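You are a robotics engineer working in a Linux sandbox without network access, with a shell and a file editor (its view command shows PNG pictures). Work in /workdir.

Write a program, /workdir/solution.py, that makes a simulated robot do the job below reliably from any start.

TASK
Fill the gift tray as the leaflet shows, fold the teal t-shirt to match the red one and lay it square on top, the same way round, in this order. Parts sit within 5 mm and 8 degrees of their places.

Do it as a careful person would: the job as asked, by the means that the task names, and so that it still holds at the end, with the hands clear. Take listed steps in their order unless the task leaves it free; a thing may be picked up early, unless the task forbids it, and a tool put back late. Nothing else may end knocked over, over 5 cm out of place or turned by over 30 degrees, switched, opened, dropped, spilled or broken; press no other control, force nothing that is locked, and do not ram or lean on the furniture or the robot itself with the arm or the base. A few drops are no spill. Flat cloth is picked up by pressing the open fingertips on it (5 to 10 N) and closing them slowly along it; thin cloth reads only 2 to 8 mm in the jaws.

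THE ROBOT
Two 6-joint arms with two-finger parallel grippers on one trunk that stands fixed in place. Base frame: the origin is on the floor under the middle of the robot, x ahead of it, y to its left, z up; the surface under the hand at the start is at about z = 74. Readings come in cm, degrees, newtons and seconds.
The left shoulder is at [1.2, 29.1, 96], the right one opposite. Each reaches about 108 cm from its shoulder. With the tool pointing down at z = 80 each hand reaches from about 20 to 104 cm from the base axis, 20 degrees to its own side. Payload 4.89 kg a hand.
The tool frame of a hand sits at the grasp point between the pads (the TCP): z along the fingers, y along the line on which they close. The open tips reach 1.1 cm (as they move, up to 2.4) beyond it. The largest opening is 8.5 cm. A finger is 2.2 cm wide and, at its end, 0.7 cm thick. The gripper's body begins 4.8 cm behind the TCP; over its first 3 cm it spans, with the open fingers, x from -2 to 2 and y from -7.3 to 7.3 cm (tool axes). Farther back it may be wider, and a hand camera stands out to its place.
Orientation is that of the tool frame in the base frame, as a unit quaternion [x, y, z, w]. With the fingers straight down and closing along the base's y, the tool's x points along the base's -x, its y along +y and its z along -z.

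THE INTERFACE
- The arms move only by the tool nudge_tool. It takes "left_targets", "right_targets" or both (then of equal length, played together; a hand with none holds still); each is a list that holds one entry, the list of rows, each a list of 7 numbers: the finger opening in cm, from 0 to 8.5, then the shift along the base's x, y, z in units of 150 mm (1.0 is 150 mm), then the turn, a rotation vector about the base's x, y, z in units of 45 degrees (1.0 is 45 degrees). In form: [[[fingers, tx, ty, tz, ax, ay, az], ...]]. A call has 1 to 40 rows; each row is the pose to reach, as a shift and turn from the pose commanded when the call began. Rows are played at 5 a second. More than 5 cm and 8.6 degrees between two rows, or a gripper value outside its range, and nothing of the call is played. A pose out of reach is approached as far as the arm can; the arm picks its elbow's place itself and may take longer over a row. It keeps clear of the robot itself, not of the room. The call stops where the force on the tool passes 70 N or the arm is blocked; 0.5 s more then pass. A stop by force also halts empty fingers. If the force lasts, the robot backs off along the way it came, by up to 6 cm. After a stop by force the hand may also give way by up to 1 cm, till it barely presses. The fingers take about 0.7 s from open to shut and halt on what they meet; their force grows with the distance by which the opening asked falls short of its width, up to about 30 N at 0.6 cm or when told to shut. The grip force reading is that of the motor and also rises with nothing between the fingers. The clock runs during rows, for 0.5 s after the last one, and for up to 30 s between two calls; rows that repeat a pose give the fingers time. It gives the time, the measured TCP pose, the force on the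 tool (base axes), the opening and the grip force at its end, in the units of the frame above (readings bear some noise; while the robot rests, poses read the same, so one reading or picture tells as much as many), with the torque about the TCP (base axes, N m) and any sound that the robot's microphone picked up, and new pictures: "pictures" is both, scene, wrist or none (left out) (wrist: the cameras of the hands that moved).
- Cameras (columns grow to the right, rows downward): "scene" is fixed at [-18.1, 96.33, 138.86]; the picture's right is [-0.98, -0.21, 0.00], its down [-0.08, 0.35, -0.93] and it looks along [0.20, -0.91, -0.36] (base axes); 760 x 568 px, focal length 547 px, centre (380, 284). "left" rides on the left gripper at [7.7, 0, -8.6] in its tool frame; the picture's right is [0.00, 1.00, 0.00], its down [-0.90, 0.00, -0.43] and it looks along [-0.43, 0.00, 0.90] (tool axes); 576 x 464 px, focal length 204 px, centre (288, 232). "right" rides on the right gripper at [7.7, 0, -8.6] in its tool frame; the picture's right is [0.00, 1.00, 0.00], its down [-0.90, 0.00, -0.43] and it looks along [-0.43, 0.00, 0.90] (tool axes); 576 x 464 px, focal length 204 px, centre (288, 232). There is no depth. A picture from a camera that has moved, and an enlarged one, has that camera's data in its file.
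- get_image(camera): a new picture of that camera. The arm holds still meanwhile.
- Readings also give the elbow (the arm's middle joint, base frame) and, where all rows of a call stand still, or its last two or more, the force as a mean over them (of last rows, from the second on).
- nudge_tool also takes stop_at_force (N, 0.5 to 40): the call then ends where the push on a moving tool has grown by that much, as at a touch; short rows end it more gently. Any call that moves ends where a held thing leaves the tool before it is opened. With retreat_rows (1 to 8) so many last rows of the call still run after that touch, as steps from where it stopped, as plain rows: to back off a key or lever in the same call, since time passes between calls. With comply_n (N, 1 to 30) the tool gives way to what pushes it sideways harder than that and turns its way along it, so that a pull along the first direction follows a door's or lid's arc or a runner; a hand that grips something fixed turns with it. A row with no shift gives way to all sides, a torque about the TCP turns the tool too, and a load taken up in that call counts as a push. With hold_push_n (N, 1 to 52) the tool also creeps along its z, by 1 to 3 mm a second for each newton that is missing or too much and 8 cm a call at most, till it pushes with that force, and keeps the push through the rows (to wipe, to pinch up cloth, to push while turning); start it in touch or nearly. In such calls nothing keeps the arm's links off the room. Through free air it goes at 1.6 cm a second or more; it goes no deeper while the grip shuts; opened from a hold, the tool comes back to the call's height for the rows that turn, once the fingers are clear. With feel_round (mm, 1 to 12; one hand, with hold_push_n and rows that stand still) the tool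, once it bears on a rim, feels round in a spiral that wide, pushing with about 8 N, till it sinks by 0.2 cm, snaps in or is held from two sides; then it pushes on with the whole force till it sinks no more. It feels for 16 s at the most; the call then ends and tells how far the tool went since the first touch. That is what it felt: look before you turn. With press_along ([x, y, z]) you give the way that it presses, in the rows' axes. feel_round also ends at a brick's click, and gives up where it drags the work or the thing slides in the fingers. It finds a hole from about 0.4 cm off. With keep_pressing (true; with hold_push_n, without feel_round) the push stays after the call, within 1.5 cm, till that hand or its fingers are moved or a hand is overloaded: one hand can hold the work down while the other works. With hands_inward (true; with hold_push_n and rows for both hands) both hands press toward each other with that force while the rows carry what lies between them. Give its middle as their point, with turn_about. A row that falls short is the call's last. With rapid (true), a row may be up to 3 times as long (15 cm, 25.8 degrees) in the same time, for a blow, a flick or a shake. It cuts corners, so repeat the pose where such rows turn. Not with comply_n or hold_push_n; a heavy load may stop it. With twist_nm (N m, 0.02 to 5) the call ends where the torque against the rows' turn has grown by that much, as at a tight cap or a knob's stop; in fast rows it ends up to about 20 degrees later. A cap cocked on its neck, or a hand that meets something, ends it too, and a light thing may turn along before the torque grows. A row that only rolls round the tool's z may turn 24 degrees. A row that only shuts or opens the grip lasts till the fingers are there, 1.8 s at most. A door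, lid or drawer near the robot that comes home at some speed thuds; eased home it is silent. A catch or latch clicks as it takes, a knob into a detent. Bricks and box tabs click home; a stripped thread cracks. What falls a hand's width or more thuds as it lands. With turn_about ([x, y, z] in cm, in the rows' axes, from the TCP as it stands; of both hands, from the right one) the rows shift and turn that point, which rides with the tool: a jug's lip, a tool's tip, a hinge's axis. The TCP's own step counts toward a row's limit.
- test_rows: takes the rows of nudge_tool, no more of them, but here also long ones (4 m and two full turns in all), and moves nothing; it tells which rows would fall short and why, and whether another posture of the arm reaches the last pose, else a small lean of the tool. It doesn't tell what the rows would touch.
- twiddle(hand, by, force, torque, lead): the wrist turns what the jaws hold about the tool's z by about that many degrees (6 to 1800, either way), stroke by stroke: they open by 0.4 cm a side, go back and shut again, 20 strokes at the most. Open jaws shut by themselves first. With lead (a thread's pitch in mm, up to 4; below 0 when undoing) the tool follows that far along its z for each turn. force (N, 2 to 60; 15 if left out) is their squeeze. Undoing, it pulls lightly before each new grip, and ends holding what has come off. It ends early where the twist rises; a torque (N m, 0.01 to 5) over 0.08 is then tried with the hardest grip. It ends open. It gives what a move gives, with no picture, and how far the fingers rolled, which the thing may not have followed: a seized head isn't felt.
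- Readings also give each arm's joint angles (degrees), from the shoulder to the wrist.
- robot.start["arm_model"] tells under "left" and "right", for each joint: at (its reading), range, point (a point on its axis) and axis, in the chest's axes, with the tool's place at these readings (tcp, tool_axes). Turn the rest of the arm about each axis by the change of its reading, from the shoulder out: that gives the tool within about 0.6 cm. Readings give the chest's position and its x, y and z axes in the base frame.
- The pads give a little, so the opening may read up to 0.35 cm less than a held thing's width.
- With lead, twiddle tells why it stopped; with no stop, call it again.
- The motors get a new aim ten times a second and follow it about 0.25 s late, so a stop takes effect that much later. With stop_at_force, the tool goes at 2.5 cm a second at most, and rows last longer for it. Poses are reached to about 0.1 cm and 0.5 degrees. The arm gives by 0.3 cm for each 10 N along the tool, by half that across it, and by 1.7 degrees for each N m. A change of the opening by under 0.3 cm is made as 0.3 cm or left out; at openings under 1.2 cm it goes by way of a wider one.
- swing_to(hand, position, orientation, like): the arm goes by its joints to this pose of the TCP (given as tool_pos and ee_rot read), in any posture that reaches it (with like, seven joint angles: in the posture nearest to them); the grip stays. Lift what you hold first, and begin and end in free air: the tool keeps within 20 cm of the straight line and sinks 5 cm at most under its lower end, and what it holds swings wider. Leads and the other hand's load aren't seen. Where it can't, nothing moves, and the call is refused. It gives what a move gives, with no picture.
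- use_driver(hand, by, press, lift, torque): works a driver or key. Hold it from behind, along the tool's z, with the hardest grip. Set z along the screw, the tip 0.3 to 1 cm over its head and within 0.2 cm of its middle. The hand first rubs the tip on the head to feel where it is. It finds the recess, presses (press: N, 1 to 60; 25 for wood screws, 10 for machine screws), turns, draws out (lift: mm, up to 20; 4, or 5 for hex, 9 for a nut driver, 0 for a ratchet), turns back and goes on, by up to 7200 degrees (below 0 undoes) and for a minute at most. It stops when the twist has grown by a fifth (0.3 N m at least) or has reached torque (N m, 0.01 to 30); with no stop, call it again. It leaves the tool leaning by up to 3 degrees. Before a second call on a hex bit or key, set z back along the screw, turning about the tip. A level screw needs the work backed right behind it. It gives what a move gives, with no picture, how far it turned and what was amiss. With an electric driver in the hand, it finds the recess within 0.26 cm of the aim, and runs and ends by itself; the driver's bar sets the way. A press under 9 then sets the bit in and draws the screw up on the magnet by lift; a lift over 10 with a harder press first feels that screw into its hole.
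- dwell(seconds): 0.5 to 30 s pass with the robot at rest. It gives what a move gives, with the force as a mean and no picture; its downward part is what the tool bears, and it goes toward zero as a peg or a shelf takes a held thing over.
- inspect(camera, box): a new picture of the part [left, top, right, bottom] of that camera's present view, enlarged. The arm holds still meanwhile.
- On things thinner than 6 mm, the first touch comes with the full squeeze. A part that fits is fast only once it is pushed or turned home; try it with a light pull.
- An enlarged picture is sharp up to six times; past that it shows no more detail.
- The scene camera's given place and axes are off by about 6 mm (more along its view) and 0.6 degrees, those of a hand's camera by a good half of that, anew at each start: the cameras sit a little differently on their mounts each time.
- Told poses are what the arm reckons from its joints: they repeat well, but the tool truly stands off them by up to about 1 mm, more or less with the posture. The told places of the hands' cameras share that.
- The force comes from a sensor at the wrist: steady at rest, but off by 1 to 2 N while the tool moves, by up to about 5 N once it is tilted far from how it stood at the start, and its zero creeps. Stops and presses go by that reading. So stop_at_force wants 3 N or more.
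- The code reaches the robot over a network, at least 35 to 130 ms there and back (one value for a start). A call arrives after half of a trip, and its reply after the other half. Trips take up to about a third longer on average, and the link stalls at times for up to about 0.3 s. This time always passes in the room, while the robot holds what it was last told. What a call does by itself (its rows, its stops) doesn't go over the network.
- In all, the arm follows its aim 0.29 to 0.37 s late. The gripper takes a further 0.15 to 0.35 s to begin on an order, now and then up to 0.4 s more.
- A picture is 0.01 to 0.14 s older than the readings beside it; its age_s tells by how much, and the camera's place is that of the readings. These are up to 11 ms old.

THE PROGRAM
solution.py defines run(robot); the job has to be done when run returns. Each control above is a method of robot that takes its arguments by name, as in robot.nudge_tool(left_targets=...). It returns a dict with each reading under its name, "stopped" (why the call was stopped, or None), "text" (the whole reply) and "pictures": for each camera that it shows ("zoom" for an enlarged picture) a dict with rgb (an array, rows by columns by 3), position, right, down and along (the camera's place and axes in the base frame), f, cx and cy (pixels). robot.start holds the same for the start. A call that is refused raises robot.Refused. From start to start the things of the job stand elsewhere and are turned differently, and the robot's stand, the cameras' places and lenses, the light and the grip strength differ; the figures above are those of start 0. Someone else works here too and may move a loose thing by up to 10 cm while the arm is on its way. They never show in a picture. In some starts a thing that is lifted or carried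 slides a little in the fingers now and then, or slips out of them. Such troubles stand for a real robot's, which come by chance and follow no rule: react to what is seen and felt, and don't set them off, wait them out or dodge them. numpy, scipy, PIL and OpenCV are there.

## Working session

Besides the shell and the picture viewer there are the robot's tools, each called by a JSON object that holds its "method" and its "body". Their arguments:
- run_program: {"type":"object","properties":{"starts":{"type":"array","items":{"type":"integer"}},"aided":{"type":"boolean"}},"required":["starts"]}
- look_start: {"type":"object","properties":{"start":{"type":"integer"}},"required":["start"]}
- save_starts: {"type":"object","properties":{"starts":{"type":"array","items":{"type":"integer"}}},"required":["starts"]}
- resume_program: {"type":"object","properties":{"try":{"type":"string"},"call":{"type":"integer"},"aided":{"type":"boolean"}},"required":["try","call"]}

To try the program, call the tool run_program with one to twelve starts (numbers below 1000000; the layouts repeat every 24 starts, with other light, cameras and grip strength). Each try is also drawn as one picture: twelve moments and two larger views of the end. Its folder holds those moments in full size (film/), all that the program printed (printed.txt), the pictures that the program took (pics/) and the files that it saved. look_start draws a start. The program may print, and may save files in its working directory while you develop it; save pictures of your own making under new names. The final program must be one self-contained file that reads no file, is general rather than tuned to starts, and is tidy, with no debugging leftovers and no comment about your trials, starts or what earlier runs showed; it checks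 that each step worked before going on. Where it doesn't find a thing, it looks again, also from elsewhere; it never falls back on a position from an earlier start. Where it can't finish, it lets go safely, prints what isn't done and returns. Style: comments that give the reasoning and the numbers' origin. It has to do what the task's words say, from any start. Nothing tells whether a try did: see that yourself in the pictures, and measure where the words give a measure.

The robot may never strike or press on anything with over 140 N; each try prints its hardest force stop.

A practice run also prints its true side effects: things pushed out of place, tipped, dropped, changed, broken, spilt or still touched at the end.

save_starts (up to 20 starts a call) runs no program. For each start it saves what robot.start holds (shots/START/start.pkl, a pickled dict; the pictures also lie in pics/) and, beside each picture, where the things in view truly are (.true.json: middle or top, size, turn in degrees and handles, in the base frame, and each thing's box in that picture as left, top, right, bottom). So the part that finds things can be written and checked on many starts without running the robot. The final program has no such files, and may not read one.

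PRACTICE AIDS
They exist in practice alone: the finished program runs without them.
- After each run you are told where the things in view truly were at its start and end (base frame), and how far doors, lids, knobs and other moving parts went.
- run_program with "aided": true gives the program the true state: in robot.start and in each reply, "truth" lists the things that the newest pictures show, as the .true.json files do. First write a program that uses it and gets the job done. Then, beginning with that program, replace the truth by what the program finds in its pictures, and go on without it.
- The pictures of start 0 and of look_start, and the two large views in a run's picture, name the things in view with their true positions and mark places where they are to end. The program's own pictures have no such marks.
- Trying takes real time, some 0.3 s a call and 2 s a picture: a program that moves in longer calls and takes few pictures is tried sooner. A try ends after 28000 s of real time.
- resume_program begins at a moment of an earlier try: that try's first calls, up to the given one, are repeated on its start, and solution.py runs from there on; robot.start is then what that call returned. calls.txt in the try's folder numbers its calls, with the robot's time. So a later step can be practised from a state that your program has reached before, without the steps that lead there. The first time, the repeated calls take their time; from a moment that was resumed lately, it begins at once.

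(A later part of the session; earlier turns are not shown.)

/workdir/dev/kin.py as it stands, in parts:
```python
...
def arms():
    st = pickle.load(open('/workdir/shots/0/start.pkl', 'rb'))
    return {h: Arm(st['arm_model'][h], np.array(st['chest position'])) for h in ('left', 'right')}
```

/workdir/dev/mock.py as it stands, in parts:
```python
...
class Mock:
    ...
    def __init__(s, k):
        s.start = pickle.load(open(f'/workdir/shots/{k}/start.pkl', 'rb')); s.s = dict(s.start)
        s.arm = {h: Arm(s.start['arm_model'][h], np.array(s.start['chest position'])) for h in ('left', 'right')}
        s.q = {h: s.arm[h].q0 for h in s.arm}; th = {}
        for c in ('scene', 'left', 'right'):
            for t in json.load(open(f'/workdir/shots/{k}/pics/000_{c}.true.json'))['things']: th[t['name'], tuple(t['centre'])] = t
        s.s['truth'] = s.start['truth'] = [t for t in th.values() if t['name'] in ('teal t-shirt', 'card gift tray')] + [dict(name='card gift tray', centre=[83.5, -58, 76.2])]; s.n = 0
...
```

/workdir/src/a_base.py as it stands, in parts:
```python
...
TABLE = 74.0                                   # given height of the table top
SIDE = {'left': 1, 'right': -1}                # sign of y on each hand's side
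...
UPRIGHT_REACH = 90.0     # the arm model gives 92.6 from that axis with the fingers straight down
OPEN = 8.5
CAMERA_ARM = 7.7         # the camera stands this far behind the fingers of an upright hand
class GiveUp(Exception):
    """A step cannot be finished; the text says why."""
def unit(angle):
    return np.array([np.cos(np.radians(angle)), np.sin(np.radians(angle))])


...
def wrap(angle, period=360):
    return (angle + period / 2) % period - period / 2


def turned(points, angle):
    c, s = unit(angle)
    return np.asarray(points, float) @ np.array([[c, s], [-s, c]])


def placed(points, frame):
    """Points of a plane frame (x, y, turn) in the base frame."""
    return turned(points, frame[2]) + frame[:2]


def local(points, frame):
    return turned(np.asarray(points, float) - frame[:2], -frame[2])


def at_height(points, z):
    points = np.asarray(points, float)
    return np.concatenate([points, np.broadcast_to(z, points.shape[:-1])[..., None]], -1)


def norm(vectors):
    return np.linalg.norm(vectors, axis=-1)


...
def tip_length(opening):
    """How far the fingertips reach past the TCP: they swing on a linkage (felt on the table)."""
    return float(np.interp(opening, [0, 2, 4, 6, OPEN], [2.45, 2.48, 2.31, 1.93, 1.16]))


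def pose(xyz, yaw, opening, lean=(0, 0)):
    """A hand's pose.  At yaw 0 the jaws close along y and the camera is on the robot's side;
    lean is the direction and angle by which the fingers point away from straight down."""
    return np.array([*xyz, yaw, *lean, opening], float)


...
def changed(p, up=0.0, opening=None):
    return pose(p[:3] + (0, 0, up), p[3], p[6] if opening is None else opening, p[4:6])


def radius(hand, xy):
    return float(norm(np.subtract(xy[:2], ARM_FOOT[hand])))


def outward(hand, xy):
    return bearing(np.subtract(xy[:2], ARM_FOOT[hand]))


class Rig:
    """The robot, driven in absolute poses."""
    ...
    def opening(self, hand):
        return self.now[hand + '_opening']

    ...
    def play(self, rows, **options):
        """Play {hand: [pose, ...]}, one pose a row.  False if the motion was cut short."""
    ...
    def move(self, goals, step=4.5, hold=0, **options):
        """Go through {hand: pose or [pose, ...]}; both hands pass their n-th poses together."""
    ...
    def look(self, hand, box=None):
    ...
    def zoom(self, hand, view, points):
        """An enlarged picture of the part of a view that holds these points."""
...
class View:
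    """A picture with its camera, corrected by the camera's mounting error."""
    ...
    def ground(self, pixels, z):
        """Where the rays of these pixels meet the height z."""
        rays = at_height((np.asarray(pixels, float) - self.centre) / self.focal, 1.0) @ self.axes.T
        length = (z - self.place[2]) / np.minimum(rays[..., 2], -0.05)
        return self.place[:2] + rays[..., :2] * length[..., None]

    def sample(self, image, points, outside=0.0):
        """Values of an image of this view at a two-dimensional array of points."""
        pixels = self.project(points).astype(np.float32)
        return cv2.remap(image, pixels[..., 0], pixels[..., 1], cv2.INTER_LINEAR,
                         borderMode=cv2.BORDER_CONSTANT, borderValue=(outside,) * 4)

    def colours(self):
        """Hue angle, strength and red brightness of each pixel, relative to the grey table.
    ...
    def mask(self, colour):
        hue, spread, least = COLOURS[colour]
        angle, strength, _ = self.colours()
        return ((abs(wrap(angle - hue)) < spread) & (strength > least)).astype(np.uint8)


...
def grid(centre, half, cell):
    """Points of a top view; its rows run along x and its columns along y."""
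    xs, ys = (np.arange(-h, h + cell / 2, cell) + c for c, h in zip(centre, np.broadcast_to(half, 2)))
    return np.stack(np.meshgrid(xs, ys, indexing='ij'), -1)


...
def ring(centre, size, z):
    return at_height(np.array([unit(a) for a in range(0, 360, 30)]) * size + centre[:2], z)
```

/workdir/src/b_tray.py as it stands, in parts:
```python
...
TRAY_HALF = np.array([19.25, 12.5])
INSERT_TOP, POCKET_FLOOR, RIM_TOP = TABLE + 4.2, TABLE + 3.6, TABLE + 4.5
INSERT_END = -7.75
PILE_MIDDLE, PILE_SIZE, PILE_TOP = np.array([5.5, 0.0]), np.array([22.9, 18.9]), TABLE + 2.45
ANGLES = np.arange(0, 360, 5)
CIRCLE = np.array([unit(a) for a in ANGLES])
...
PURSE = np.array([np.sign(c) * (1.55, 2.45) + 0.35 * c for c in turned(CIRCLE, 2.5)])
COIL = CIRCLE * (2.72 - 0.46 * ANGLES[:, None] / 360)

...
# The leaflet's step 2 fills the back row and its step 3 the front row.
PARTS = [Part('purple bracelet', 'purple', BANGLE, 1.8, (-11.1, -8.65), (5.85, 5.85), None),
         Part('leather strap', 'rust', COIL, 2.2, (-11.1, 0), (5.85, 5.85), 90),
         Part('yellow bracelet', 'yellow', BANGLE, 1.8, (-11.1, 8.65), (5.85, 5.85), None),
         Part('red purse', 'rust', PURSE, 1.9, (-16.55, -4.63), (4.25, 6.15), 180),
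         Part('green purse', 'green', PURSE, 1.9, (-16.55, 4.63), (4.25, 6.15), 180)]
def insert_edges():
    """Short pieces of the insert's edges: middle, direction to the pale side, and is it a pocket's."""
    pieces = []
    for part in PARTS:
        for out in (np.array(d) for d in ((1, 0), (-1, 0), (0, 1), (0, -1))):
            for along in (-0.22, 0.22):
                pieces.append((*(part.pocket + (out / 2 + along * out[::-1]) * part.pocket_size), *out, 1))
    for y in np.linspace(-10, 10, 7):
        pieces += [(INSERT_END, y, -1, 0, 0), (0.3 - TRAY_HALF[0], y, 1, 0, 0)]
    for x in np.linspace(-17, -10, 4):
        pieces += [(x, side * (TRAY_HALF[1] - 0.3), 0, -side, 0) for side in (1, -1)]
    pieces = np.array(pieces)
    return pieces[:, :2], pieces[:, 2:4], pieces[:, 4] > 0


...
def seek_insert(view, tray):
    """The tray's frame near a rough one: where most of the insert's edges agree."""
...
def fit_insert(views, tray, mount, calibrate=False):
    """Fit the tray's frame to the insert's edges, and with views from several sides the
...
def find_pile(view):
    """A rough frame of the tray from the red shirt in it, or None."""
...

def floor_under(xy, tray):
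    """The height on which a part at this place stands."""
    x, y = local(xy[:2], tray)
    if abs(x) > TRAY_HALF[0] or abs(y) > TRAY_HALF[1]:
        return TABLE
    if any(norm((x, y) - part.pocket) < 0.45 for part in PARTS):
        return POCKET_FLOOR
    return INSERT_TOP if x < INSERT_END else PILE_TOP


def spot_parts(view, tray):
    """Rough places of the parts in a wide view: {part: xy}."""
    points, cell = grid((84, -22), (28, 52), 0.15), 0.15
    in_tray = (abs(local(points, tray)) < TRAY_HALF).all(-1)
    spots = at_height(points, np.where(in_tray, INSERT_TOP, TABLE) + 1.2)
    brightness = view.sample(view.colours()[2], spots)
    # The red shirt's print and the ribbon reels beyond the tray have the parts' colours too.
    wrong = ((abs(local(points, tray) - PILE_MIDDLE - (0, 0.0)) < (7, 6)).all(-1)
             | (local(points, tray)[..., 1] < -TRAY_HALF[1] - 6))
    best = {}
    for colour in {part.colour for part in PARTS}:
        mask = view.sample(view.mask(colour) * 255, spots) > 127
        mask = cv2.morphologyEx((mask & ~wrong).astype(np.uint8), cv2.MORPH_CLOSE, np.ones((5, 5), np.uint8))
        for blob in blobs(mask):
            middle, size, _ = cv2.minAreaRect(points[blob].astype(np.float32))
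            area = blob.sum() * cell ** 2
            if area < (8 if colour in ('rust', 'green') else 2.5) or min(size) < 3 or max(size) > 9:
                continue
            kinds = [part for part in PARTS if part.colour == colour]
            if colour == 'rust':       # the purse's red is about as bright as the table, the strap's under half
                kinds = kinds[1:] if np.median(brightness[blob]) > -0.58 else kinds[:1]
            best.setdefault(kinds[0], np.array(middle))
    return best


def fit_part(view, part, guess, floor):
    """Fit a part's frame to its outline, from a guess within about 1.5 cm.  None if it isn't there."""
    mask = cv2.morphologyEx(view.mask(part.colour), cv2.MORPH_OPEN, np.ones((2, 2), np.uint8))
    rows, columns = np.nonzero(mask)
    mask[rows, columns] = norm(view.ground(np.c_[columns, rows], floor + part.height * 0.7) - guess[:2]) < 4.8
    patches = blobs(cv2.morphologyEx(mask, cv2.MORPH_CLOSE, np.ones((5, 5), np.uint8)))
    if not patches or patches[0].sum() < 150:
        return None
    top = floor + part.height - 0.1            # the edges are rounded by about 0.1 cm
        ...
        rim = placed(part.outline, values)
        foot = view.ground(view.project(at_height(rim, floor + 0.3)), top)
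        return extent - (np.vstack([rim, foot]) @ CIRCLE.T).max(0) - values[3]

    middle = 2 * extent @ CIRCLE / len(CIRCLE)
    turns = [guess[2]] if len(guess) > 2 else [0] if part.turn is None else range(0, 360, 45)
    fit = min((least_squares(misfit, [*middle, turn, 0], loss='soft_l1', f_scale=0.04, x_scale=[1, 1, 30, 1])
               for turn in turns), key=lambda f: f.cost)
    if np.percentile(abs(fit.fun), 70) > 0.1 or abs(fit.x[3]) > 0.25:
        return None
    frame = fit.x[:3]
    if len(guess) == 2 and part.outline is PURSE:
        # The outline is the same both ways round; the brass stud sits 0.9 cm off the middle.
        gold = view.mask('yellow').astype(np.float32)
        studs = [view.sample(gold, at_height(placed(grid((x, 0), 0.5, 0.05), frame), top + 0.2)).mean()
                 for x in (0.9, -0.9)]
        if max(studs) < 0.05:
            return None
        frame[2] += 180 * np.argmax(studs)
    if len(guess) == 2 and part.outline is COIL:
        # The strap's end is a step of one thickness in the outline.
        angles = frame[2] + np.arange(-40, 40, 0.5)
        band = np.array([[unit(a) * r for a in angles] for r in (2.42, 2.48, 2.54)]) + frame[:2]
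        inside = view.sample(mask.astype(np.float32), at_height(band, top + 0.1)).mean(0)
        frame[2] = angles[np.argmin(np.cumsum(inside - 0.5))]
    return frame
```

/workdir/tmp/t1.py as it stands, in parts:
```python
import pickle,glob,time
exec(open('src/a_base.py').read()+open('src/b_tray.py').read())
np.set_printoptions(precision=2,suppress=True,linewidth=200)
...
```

```bash
cd /workdir; python3 - <<'E'
import re
s=open('src/b_tray.py').read()
s=s.replace("COIL = CIRCLE * (2.72 - 0.46 * ANGLES[:, None] / 360)","COIL = CIRCLE * (2.72 - 0.46 * (-ANGLES[:, None] % 360) / 360)")
s=s.replace("angles[np.argmin(np.cumsum(inside - 0.5))]","angles[np.argmax(np.cumsum(inside - 0.5))]")
s=s.replace("INSERT_END = -7.75","INSERT_END = -7.5").replace("(-11.1,","(-11.15,").replace("-16.55","-16.58").replace("(5.85, 5.85)","(5.72, 5.72)").replace("(4.25, 6.15)","(4.14, 6.04)").replace("TRAY_HALF[1] - 0.3)","TRAY_HALF[1] - 0.25)").replace("0.3 - TRAY_HALF[0]","0.25 - TRAY_HALF[0]")
open('src/b_tray.py','w').write(s)
E
python3 tmp/t1.py | grep -v "bracelet err\|purse err" | cut -c1-200
cat > tmp/t2.py <<'E'
import pickle,glob,sys
exec(open('src/a_base.py').read()+open('src/b_tray.py').read())
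out=[]
for f in sys.argv[1:]:
    v=View(pickle.load(open(f,'rb')),np.zeros(6)); im=(v.rgb*.6).astype(np.uint8)
    for c,col in dict(yellow=(255,255,0),purple=(200,0,255),green=(0,255,0),rust=(255,120,0),red=(255,0,60),teal=(0,255,255)).items(): im[v.mask(c)>0]=col
    out.append(im[...,::-1])
while len(out)%3: out.append(out[0]*0)
cv2.imwrite('tmp/m2.png',np.vstack([np.hstack(out[i:i+3]) for i in range(0,len(out),3)]))
E
python3 tmp/t2.py runs/010_start{11,7,2}/012*.pkl runs/010_start{11,7,2}/*donez*.pkl runs/010_start7/{015,019}*.pkl runs/010_start2/019*.pkl
```

```text
runs/010_start11 [83.5, -58.0, 76.2] pile [ 82.38 -57.75   0.  ] seek [ 83.48 -58.05   0.  ] one [ 83.42 -58.07   0.13] 0.7741935483870968 all [ 83.55 -57.95   0.02] [ 0.35  0.19 -0.11  0.01 -0.43 -0.
  spots [('green purse', [0.0, -0.0]), ('leather strap', [-0.1, 0.1]), ('red purse', [-0.0, 0.0]), ('yellow bracelet', [0.1, 0.1])]
   leather strap err [0.28 0.07] local [ 0.11 -0.26] yaw 179.5 pre [ -0.14   0.36 -20.46]
  done [ 83.59 -57.98  -0.08] 0.7258064516129032 [[83.5, -58.0, 76.2]]
      purple bracelet (array([ 0.17, -0.1 ]), np.float64(-30.8)) [72.4, -66.6, 78.5] 31.0
      leather strap (array([-0.01, -0.06]), np.float64(-179.1)) [72.5, -57.9, 78.7] -90.0
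      yellow bracelet (array([0.19, 0.27]), np.float64(-166.3)) [72.3, -49.4, 78.5] -119.0
      red purse (array([0.15, 0.23]), np.float64(-90.8)) [67.0, -62.7, 78.5] -90.0
      green purse (array([0.08, 0.12]), np.float64(-90.3)) [67.0, -53.4, 78.5] -90.0
runs/010_start13 [83.5, -58.0, 76.2] pile [ 82.   -58.25   0.  ] seek [ 83.3  -58.35   0.  ] one [ 83.25 -58.42  -0.26] 0.46774193548387094 all [ 83.51 -57.92   0.24] [ 0.29  0.43 -0.56 -0.14  0.22 -0
  spots [('green purse', [-0.1, -0.2]), ('leather strap', [-0.2, -0.1]), ('red purse', [0.0, -0.1]), ('yellow bracelet', [0.0, -0.1]), ('purple bracelet', [-0.1, 0.1])]
   leather strap err [0.07 0.17] local [ 0.03 -0.18] yaw 179.6 pre [ 0.15 -0.22 -3.16]
  done [ 83.53 -57.94   0.25] 0.7580645161290323 [[83.5, -58.0, 76.2]]
      purple bracelet (array([ 0.12, -0.12]), np.float64(12.0)) [72.4, -66.6, 78.5] -17.0
      leather strap (array([ 0.01, -0.1 ]), np.float64(179.9)) [72.4, -57.9, 78.7] -90.0
      yellow bracelet (array([0.11, 0.25]), np.float64(165.1)) [72.4, -49.3, 78.5] -145.0
      red purse (array([0.07, 0.14]), np.float64(-90.7)) [67.0, -62.7, 78.5] -90.0
      green purse (array([0.05, 0.05]), np.float64(-90.9)) [67.0, -53.4, 78.5] -90.0
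runs/010_start16 [83.5, -58.0, 76.2] pile [ 83.12 -57.25   0.  ] seek [ 83.83 -57.45   0.  ] one [ 83.79 -57.55  -0.03] 0.9193548387096774 all [ 83.51 -57.96   0.19] [-0.21 -0.02 -0.02  0.47 -0.31 -0.
  spots [('green purse', [-0.1, 0.1]), ('leather strap', [-0.5, 0.3]), ('red purse', [-0.1, -0.0]), ('yellow bracelet', [-0.2, 0.1]), ('purple bracelet', [-0.0, -0.1])]
   leather strap err [-0.03 -0.1 ] local [ 0.08 -0.06] yaw 178.7 pre None
  done [ 83.22 -58.04  -0.09] 0.8387096774193549 [[83.2, -58.1, 76.2]]
      purple bracelet (array([ 0.15, -0.06]), np.float64(170.0)) [72.1, -66.7, 78.5] -165.0
      leather strap (array([-0.03, -0.07]), np.float64(172.4)) [72.2, -58.0, 78.7] -90.0
      yellow bracelet (array([0.06, 0.32]), np.float64(14.1)) [72.2, -49.4, 78.5] 96.0
      red purse None [72.1, -66.7, 78.5] -165.0
      green purse (array([0.13, 0.04]), np.float64(-90.6)) [66.6, -53.3, 78.5] -90.0
runs/010_start2 [88.5, -58.0, 76.2] pile [ 87.5 -57.5   0. ] seek [ 88.5 -57.8   0. ] one [ 88.44 -57.71   0.58] 0.967741935483871 all [ 88.46 -57.82   0.37] [-0.03 -0.09  0.04 -0.12 -0.16  0.15] 0.85
  spots [('green purse', [0.1, -0.0]), ('leather strap', [-0.1, 0.1]), ('red purse', [0.1, -0.2]), ('yellow bracelet', [-0.1, -0.1]), ('purple bracelet', [-0.1, -0.1])]
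   leather strap err [-0.15  0.06] local [ 0.1  -0.12] yaw 179.6 pre [ 0.24 -0.03 -3.81]
  done [ 88.5  -57.89   0.27] 0.6935483870967742 [[88.5, -58.0, 76.2]]
      purple bracelet (array([ 0.12, -0.1 ]), np.float64(101.1)) [77.5, -66.6, 78.5] -95.0
      leather strap (array([-0.04, -0.1 ]), np.float64(179.8)) [77.3, -57.9, 78.7] -90.0
      yellow bracelet (array([-0.04,  0.31]), np.float64(7.3)) [77.4, -49.3, 78.5] -117.0
      red purse (array([0.  , 0.26]), np.float64(-90.4)) [72.0, -62.7, 78.5] -90.0
      green purse (array([-0.06,  0.05]), np.float64(-90.3)) [72.0, -53.4, 78.5] -90.0
runs/010_start7 [88.5, -58.0, 76.2] pile [ 87.75 -57.75   0.  ] seek [ 88.95 -57.95   0.  ] one [ 88.91 -57.96   0.03] 0.8064516129032258 all [ 88.47 -58.08  -0.1 ] [-0.1  -0.36 -0.39 -0.06 -0.09  0.1
  spots [('green purse', [0.1, 0.1]), ('leather strap', [-0.1, 0.3]), ('red purse', [0.1, 0.1]), ('yellow bracelet', [-7.3, 14.4]), ('purple bracelet', [0.1, 0.1])]
   leather strap err [-0.09 -0.15] local [ 0.17 -0.06] yaw 179.3 pre [ 0.18 -0.13 -2.12]
  done [ 88.36 -58.12  -0.35] 0.7903225806451613 [[88.4, -58.1, 76.2]]
      purple bracelet (array([ 0.1 , -0.05]), np.float64(-59.0)) [77.2, -66.7, 78.5] 54.0
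      leather strap (array([-0.03, -0.08]), np.float64(175.9)) [77.4, -57.9, 78.7] -89.0
      yellow bracelet (array([0.14, 0.27]), np.float64(-129.7)) [77.3, -49.4, 78.5] 129.0
      red purse None [77.2, -66.7, 78.5] 54.0
      green purse (array([0.11, 0.09]), np.float64(-91.6)) [71.8, -53.5, 78.5] -90.0
[[ -8.29 -14.01 -12.41  -9.89  -8.29 -14.01 -12.41  -9.89  -8.29 -14.01 -12.41  -9.89 -14.51 -18.65 -17.49 -15.67 -14.51 -18.65 -17.49 -15.67  -7.5   -7.5   -7.5   -7.5   -7.5   -7.5   -7.5  -17.
  -14.67 -12.33 -10.  ]
 [ -9.91  -7.39  -5.79 -11.51  -1.26   1.26   2.86  -2.86   7.39   9.91  11.51   5.79  -5.96  -3.3   -1.61  -7.65   3.3    5.96   7.65   1.61 -10.    -6.67  -3.33   0.     3.33   6.67  10.    12.25
   12.25  12.25  12.25]
 [  1.    -1.     0.     0.     1.    -1.     0.     0.     1.    -1.     0.     0.     1.    -1.     0.     0.     1.    -1.     0.     0.    -1.    -1.    -1.    -1.    -1.    -1.    -1.     0.
    0.     0.     0.  ]
 [  0.     0.     1.    -1.     0.     0.     1.    -1.     0.     0.     1.    -1.     0.     0.     1.    -1.     0.     0.     1.    -1.     0.     0.     0.     0.     0.     0.     0.    -1.
   -1.    -1.    -1.  ]
 [  0.     0.04   0.02  -0.16   0.     0.04   0.     0.     0.     0.02   0.     0.02  -0.02   0.02   0.    -0.1   -0.02   0.02   0.     0.02   0.     0.     0.    -0.02  -0.02   0.02  -0.02  -0.06
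   -0.06  -0.04  -0.06]
 [  0.02   0.02   0.03   0.14   0.03   0.01   0.03   0.03   0.02   0.02   0.02   0.02   0.02   0.02   0.03   0.09   0.02   0.02   0.02   0.02   0.02   0.02   0.04   0.04   0.04   0.02   0.02   0.04
    0.04   0.04   0.04]]
```

View /workdir/tmp/m2.png

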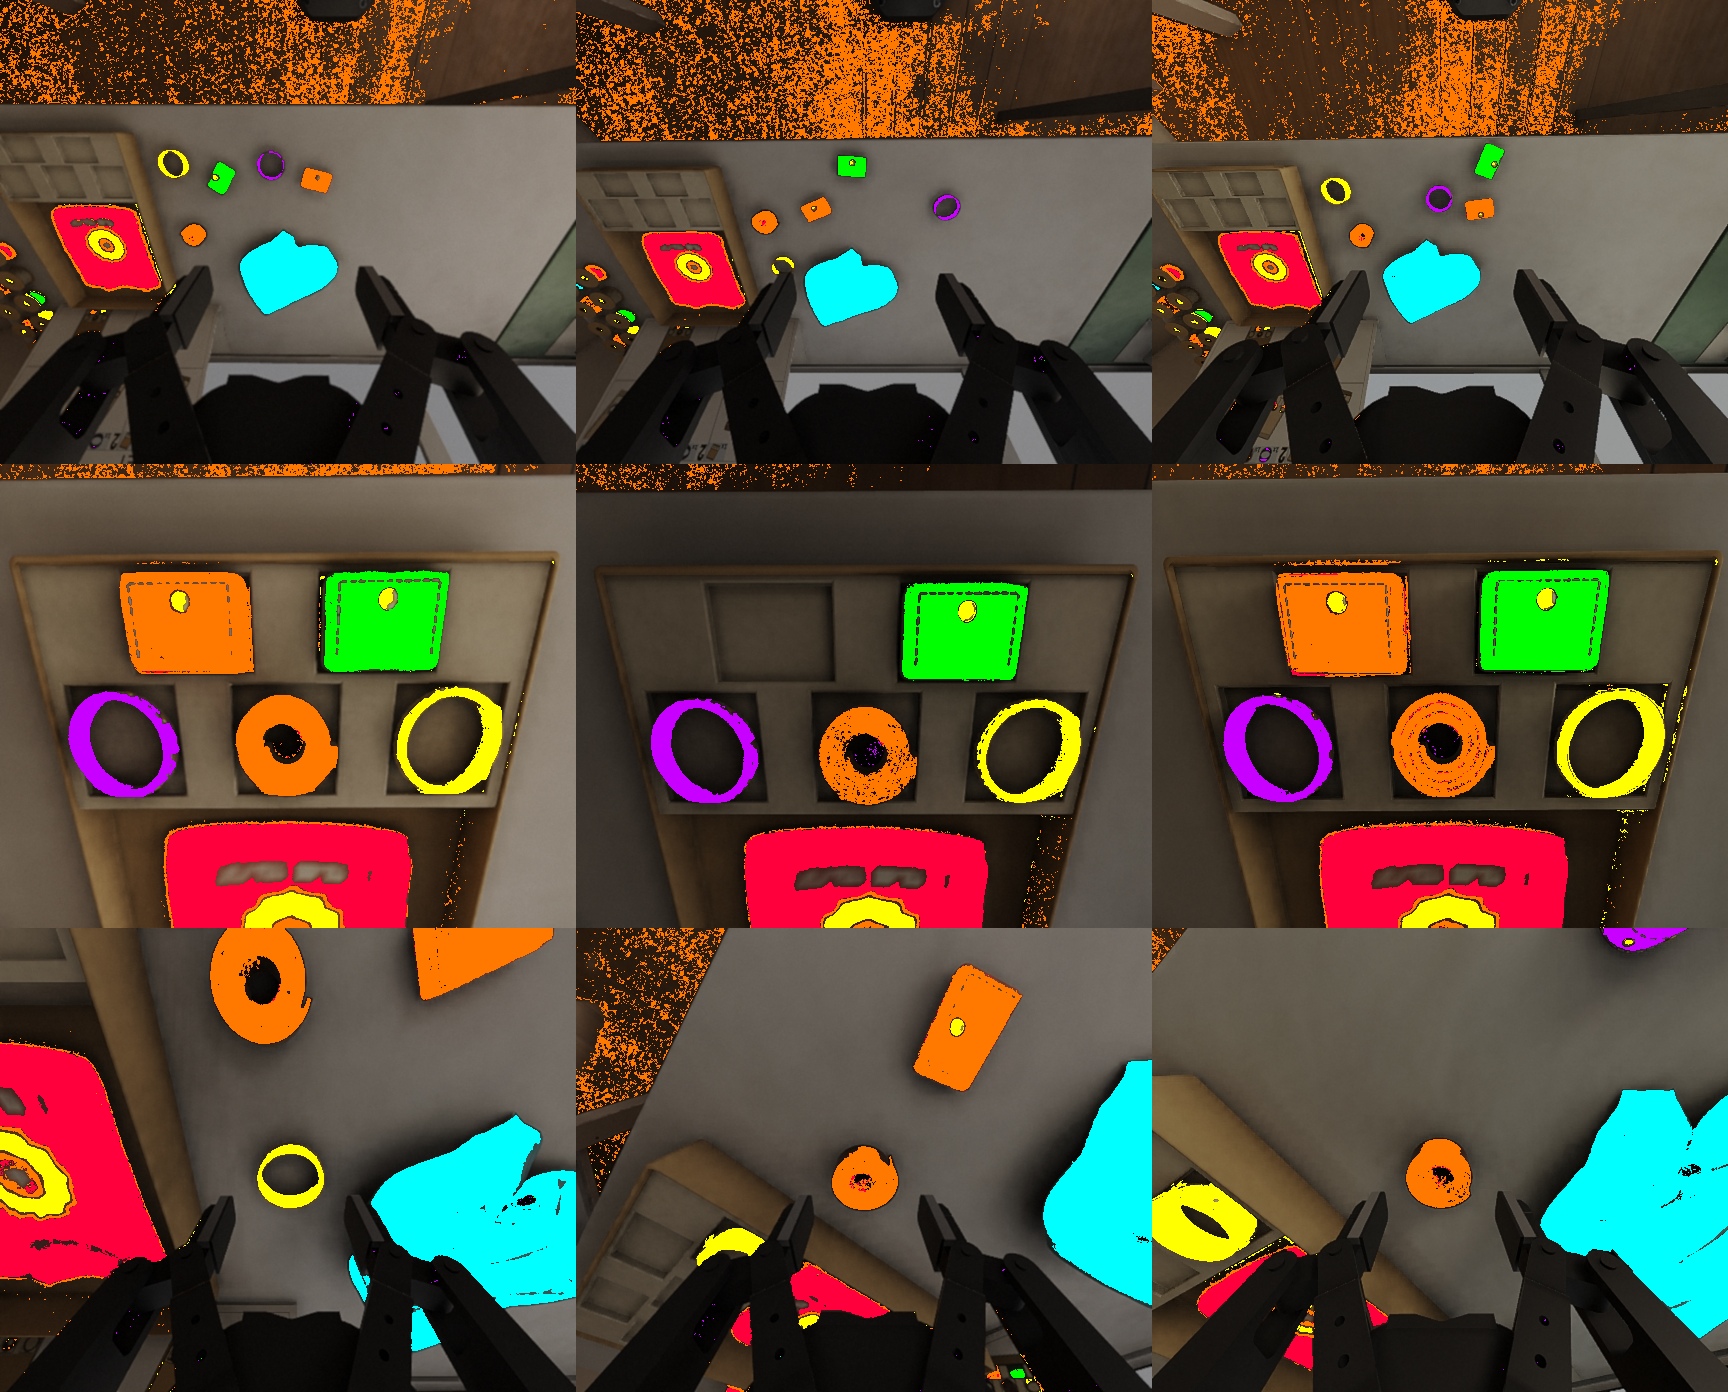

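```bash
cd /workdir; python3 - <<'E'
import pickle
st=pickle.load(open('shots/0/start.pkl','rb')); print(st['arm_model']['right']['range'])
s=open('src/b_tray.py').read()
s=s.replace("""COIL = CIRCLE * (2.72 - 0.46 * (-ANGLES[:, None] % 360) / 360)""","""COIL_AXIS = np.array([-0.11, 0.11])            # the spiral's axis is off the middle of its outline
COIL = CIRCLE * (2.72 - 0.46 * (-ANGLES[:, None] % 360) / 360) + COIL_AXIS""")
s=s.replace("for r in (2.42, 2.48, 2.54)]) + frame[:2]","for r in (2.42, 2.48, 2.54)]) + placed(COIL_AXIS, frame)")
s=s.replace(" - PILE_MIDDLE - (0, 0.0)) < (7, 6)"," - PILE_MIDDLE) < (7, 6)")
s=s.replace("""        mask = view.sample(view.mask(colour) * 255, spots) > 127
        mask = cv2.morphologyEx((mask & ~wrong).astype(np.uint8), cv2.MORPH_CLOSE, np.ones((5, 5), np.uint8))""","""        mask = (view.sample(view.mask(colour) * 255, spots) > 100) & ~wrong
        gap = 5 if colour == 'rust' else 9     # a bracelet's thin ring may show gaps
        mask = cv2.morphologyEx(mask.astype(np.uint8), cv2.MORPH_CLOSE, np.ones((gap, gap), np.uint8))""")
s=s.replace("""def spot_parts(view, tray):""","""def spot_parts(view, tray, table_edge):""")
s=s.replace("""             | (local(points, tray)[..., 1] < -TRAY_HALF[1] - 6))""","""             | (local(points, tray)[..., 1] < -TRAY_HALF[1] - 6) | (points[..., 0] < table_edge + 0.6))""")
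s=s.replace("""    # The red shirt's print and the ribbon reels beyond the tray have the parts' colours too.""","""    # The red shirt's print, the ribbon reels beyond the tray and the floor have the parts' colours too.""")
s=s.replace("""def floor_under(""","""def find_table_edge(view):
    \"\"\"The x of the table's near edge: the wooden floor is tinted and the table is not.\"\"\"
    points = grid((64, -18), (12, 18), 0.2)
    tint = np.median(view.sample(view.colours()[1], at_height(points, TABLE), 1.0), axis=1)
    return points[np.argmax(np.cumsum(np.minimum(tint, 0.4) - 0.2)), 0, 0]


def floor_under(""")
open('src/b_tray.py','w').write(s)
E
cat > src/c_fill.py <<'E'


PARK = {hand: pose((66, 36 * side, 106), 0, OPEN) for hand, side in SIDE.items()}
GRIP_HEIGHT = 1.1      # fingertips above a part's foot: in a pocket they then clear the tray's rim
CARRY_FOOT = RIM_TOP + 2.3                     # clears the tallest part in its pocket by 1 cm


def over(hand, xy, z, yaw=0, opening=OPEN):
    """The upright pose that puts the camera above xy, or as near to it as the arm reaches."""
    tcp = xy[:2] + CAMERA_ARM * unit(yaw)
    tcp -= max(radius(hand, tcp) - (UPRIGHT_REACH - 2), 0) * unit(outward(hand, tcp))
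    return pose((*tcp, z), yaw, opening)


class Filler:
    """Finds the tray and puts the parts into it."""

    def __init__(self, rig):
        self.rig, self.tray, self.table_edge = rig, None, None
        self.spots, self.cloth = {}, np.zeros((0, 2))

    def travel(self, hand, goal):
        """Go to a pose by way of a height that is above the tray and the heap of cloth."""
        start = self.rig.aim[hand]
        level = max(min(start[2], goal[2]), TABLE + 12)
        self.rig.move({hand: [changed(start, max(level - start[2], 0)), changed(goal, max(level - goal[2], 0)), goal]},
                      hold=1)

    def insert_view(self, z, yaw=0):
        middle = placed((-13.5, 0), self.tray)
        self.travel('right', over('right', middle, z, yaw, self.rig.aim['right'][6]))
        return self.rig.zoom('right', self.rig.look('right'), ring(middle, 15, INSERT_TOP))

    def find_tray(self):
        """Find the tray by the red shirt in it, then exactly by its insert."""
        for place in ((80, -48, 108), (82, -62, 112), (80, -28, 116)):
            self.travel('right', pose(place, 0, self.rig.aim['right'][6]))
            rough = find_pile(self.rig.look('right'))
            if rough is not None:
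                self.tray = rough
                if self.refit_tray():
                    return
        raise GiveUp('the tray was not found')

    def refit_tray(self):
        view = self.insert_view(98)
        tray, _, share = fit_insert([view], seek_insert(view, self.tray), self.rig.mount['right'])
        if share > 0.35:
            self.tray = tray
        return share > 0.35

    def calibrate(self):
        """Views from three sides tell the camera's mounting error, which is more than a pocket's play."""
        for _ in range(3):
            self.find_tray()
            views = [self.insert_view(z, yaw) for z, yaw in ((100, 0), (92, 90), (88, 0), (92, -90))]
            tray, mount, share = fit_insert(views, self.tray, np.zeros(6), calibrate=True)
            if share > 0.55:
                self.tray, self.rig.mount['right'] = tray, mount
                return
        raise GiveUp('the views of the tray do not agree')

    def check_tray(self, view):
        """Follow small shifts of the tray in a view at hand; look for it anew after a large one."""
        tray, _, share = fit_insert([view], self.tray, self.rig.mount['right'])
        if share > 0.25 and norm(placed((-13.5, 0), tray) - placed((-13.5, 0), self.tray)) < 0.6:
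            self.tray = tray
            return True
        if not self.refit_tray():
            self.find_tray()
        return False

    def survey(self, wanted):
        """Look over the table, from one place after another, until the wanted part shows."""
        for place in ((82, -22, 108), (80, -50, 104), (78, 2, 112), (88, -32, 100), (70, -30, 96)):
            self.travel('right', pose(place, 0, OPEN))
            view = self.rig.look('right')
            if self.table_edge is None:
                self.table_edge = find_table_edge(view)
            close = self.rig.zoom('right', view, ring(place - np.array([3, 0, 0]), 26, TABLE))
            for seen in (view, close):
                self.spots.update(spot_parts(seen, self.tray, self.table_edge))
            self.cloth = view.ground(np.argwhere(view.mask('teal'))[::9, ::-1], TABLE + 2)
            if wanted in self.spots:
                return self.spots[wanted]
        raise GiveUp(f'the {wanted.name} was not found')

    def measure(self, hand, part, xy):
        """A part's frame, seen from straight above it, and the view; the frame is None if it is not there."""
        floor = floor_under(xy, self.tray)
        self.travel(hand, over(hand, xy, floor + 13))
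        wide = self.rig.look(hand)
        view = self.rig.zoom(hand, wide, ring(xy, 4.5, floor + part.height))
        frame = fit_part(view, part, xy[:2], floor)
        if frame is not None and floor_under(frame, self.tray) != floor:
            frame = fit_part(view, part, frame[:2], floor_under(frame, self.tray))
        return frame, wide

    def room(self, part, frame, yaw):
        """The gap between the open fingers round a part and whatever else stands near, up to 2 cm."""
        things = [ring(xy, 3, 0)[:, :2] for other, xy in self.spots.items() if other is not part] + [self.cloth]
        if floor_under(frame, self.tray) == TABLE:
            # The tray's wall is higher than a part, where the fingers' linkage is 1 cm wider.
            things.append(placed([(x, TRAY_HALF[1] + 1) for x in np.arange(-20, 20.0)], self.tray))
        closing = unit(yaw + 90)
        half = np.ptp(turned(part.outline, frame[2]) @ closing) / 2
        fingers = [frame[:2] + s * (half + 1.2) * closing + t * unit(yaw) for s in (1, -1) for t in (0.8, -0.8)]
        return min(2.0, *(norm(np.vstack(things) - finger).min(initial=9) for finger in fingers))

    def choose_grip(self, part, frame, goal):
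        """The hand's yaw for picking and the turn it then makes: most room first, least twist second."""
        if part.outline is PURSE:              # flat sides only
            yaws = wrap(frame[2] + np.arange(0, 360, 90))
        elif part.outline is COIL:             # no pad on the strap's end
            yaws = wrap(frame[2] + np.r_[-50:51:10, 130:231:10])
        else:
            yaws = np.arange(-90, 91, 10)

        def merit(yaw, turn):
            there = np.array([*goal[:2], frame[2] + turn])
            return (min(self.room(part, frame, yaw), self.room(part, there, yaw + turn))
                    - max(abs(yaw), abs(yaw + turn)) / 300)

        options = [(yaw, -yaw if part.turn is None else wrap(goal[2] - frame[2])) for yaw in yaws]
        return max(options, key=lambda option: merit(*option))

    def carry(self, hand, part, frame, goal_of, floor_there):
        """Pick a part up and set it down at goal_of(); returns whether it got there in the fingers."""
        rig, floor = self.rig, floor_under(frame, self.tray)
        yaw, turn = self.choose_grip(part, frame, goal_of())
        closing = unit(yaw + 90)
        across = turned(part.outline, frame[2]) @ closing
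        width, offset = np.ptp(across), closing * (across.max() + across.min()) / 2
        rise = GRIP_HEIGHT + tip_length(width)
        grip = pose((*(frame[:2] + offset), floor + rise), yaw, width + 1.6)

        # Someone may have moved the part while the arm came, so look once more from just above.
        self.travel(hand, changed(grip, 3.0))
        again = fit_part(rig.look(hand), part, frame, floor, strict=False)
        if again is None or norm(again[:2] - frame[:2]) > 0.7:
            return False
        if not rig.move({hand: grip}, step=0.5, hold=1, stop_at_force=6):
            return False
        squeeze = width - 0.8                  # 0.6 cm short of the width gives the full grip
        rig.move({hand: changed(grip, opening=squeeze)}, hold=1)

        def held():
            return abs(rig.opening(hand) - width) < 0.6

        def at_goal(foot):
            return pose((*(goal_of()[:2] + turned(offset, turn)), foot + rise), yaw + turn, squeeze)

        foot = max(CARRY_FOOT, floor + 3)
        if held():
            rig.move({hand: [changed(grip, foot - floor, squeeze), at_goal(foot)]}, step=3.5, hold=1)
        if held() and floor_there != TABLE and not self.check_tray(rig.look(hand)) and held():
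            self.travel(hand, at_goal(foot))
        arrived = held()
        if arrived:
            rig.move({hand: at_goal(floor_there + 1.4)}, step=1.5, hold=1)
            rig.move({hand: at_goal(floor_there + 0.05)}, step=0.25, hold=1, stop_at_force=4)
        rig.move({hand: changed(rig.aim[hand], opening=width + (1.0 if arrived else 0))}, hold=2)
        return arrived

    def hand_over(self, part, xy):
        """Have the left hand bring a part that lies beyond the right hand's reach."""
        taken = np.vstack([self.cloth] + [spot for other, spot in self.spots.items() if other is not part])
        free = max(grid((self.table_edge + 11, 0), (4, 10), 2).reshape(-1, 2), key=lambda p: norm(taken - p).min())
        self.travel('right', PARK['right'])
        frame, _ = self.measure('left', part, xy)
        if frame is not None:
            self.carry('left', part, frame, lambda: np.array([*free, frame[2]]), TABLE)
        self.travel('left', PARK['left'])

    def seated(self, part, frame):
        """The task allows 5 mm and 8 degrees; a part more than 3 mm off rides on the pocket's rim."""
        home = part.home(self.tray)
        return (frame is not None and abs(local(frame[:2], self.tray) - part.pocket).max() < 0.36
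                and (part.turn is None or abs(wrap(frame[2] - home[2])) < 5))

    def look_in_pocket(self, part):
        frame, wide = self.measure('right', part, part.home(self.tray))
        if not self.check_tray(wide):
            frame, _ = self.measure('right', part, part.home(self.tray))
        return frame

    def fit(self, part):
        """Bring one part into its pocket, and look that it sits there."""
        frame = None
        for _ in range(8):
            if frame is None:
                xy = self.spots[part] if part in self.spots else self.survey(part)
                del self.spots[part]
                if radius('right', xy) > UPRIGHT_REACH + 1:
                    self.hand_over(part, xy)
                    continue
                frame, _ = self.measure('right', part, xy)
            if frame is None:
                continue
            arrived = self.carry('right', part, frame, lambda: part.home(self.tray), POCKET_FLOOR)
            frame = self.look_in_pocket(part) if arrived else None
            if self.seated(part, frame):
                self.spots[part] = frame[:2]
                return
        raise GiveUp(f'the {part.name} is not in its pocket')

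    def fill(self):
        self.rig.move({'left': PARK['left']})
        self.calibrate()
        self.survey(PARTS[0])
        for part in PARTS:
            self.fit(part)
        # A later part may have pushed an earlier one.
        for part in PARTS[:-1]:
            frame = self.look_in_pocket(part)
            if not self.seated(part, frame):
                del self.spots[part]
                self.fit(part)
E
python3 - <<'E'
s=open('/workdir/src/b_tray.py').read()
s=s.replace("def fit_part(view, part, guess, floor):","def fit_part(view, part, guess, floor, strict=True):")
s=s.replace("    if np.percentile(abs(fit.fun), 70) > 0.1 or abs(fit.x[3]) > 0.25:","    slack = 1 if strict else 2.5               # a slanting view misses some of the dark sides\n    if np.percentile(abs(fit.fun), 70) > 0.1 * slack or abs(fit.x[3]) > 0.25 * slack:")
open('/workdir/src/b_tray.py','w').write(s)
E
cat > dev/harness.py <<'E'


# ---------------- development harness (not part of the final program)
import builtins, pickle, time, traceback, sys
np.set_printoptions(precision=2, suppress=True, linewidth=200)
T0 = time.time(); DEV = dict(n=0, truth=None, rig=None, keep=True)
def print(*a):
    with open('log.txt', 'a') as f: builtins.print(*a, file=f)
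class Spy:
    def __init__(s, r): s.r = r; s.start = r.start; s.Refused = r.Refused; s.k = 0
    def __getattr__(s, name):
        def call(**kw):
            o = getattr(s.r, name)(**kw); s.k += 1
            who = '<'.join(f.name for f in traceback.extract_stack()[::-1][1:7] if f.name not in ('play', 'move', 'look', 'zoom', 'travel', '<lambda>', '<listcomp>'))[:40]
            if o.get('truth'): DEV['truth'] = o['truth']
            if o.get('pictures') and name != 'nudge_tool':
                cam = kw['camera']; p = o['pictures'][cam if name == 'get_image' else 'zoom']; DEV['n'] += 1
                fn = f"{DEV['n']:03d}_{who.split('<')[0]}_{cam[0]}{'z' if name == 'inspect' else ''}"
                pickle.dump(dict(p, truth=o.get('truth'), mount=DEV['rig'].mount.get(cam), reading={k: v for k, v in o.items() if k not in ('pictures', 'text', 'truth')}), open(fn + '.pkl', 'wb'))
                print(f'#{s.k} pic', fn)
            else:
                hs = [h for h in SIDE if h + '_targets' in kw] or SIDE
                print(f"#{s.k} t{o['t']:.1f} r{time.time() - T0:.0f} {who}", *[f"| {h[0]} {np.round(o[h + '_tool_pos'], 1).tolist()} F{o[h + '_ft_force']} o{o[h + '_opening']} g{o[h + '_grip_force']}" for h in hs], (o['stopped'] or '')[:90], *[f'{k}: {str(v)[:100]}' for k, v in o.items() if 'reach' in k or 'sound' in k or 'short' in k])
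            return o
        return call
_init = Rig.__init__
def _keep(self, robot): DEV['rig'] = self; _init(self, robot)
Rig.__init__ = _keep
def _traced(name):
    f = globals()[name]
    def g(*a, **k):
        r = f(*a, **k); print('    ', name, *[x.name for x in a if hasattr(x, 'name')], '->', {q.name: v for q, v in r.items()} if name == 'spot_parts' else r); return r
    globals()[name] = g
for _n in ('fit_part', 'fit_insert', 'find_pile', 'spot_parts', 'find_table_edge'): _traced(_n)
_run = run
def run(robot):
    try: _run(Spy(robot))
    except Exception: print(traceback.format_exc()); builtins.print('EXC', traceback.format_exc()[-200:])
    print('real', time.time() - T0)
E
cat > dev/p1.py <<'E'
def run(robot):
    rig = Rig(robot); f = Filler(rig); f.fill()
    f.travel('right', pose((88, f.tray[1], 102), 0, OPEN, (40, 0)))
    rig.zoom('right', rig.look('right'), at_height([[f.tray[0] + 22, f.tray[1] - 20], [f.tray[0] + 22, f.tray[1] + 26], [f.tray[0] + 38, f.tray[1]]], np.array([75, 75, 101])))
E
cat src/a_base.py src/b_tray.py src/c_fill.py dev/p1.py dev/harness.py > solution.py; python3 -c "import solution"
```

```text
[[-170.0, 170.0], [-95.0, 112.0], [0.0, 0.0], [2.0, 164.0], [-66.0, 273.0], [-170.0, 170.0], [-175.0, 175.0]]
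```

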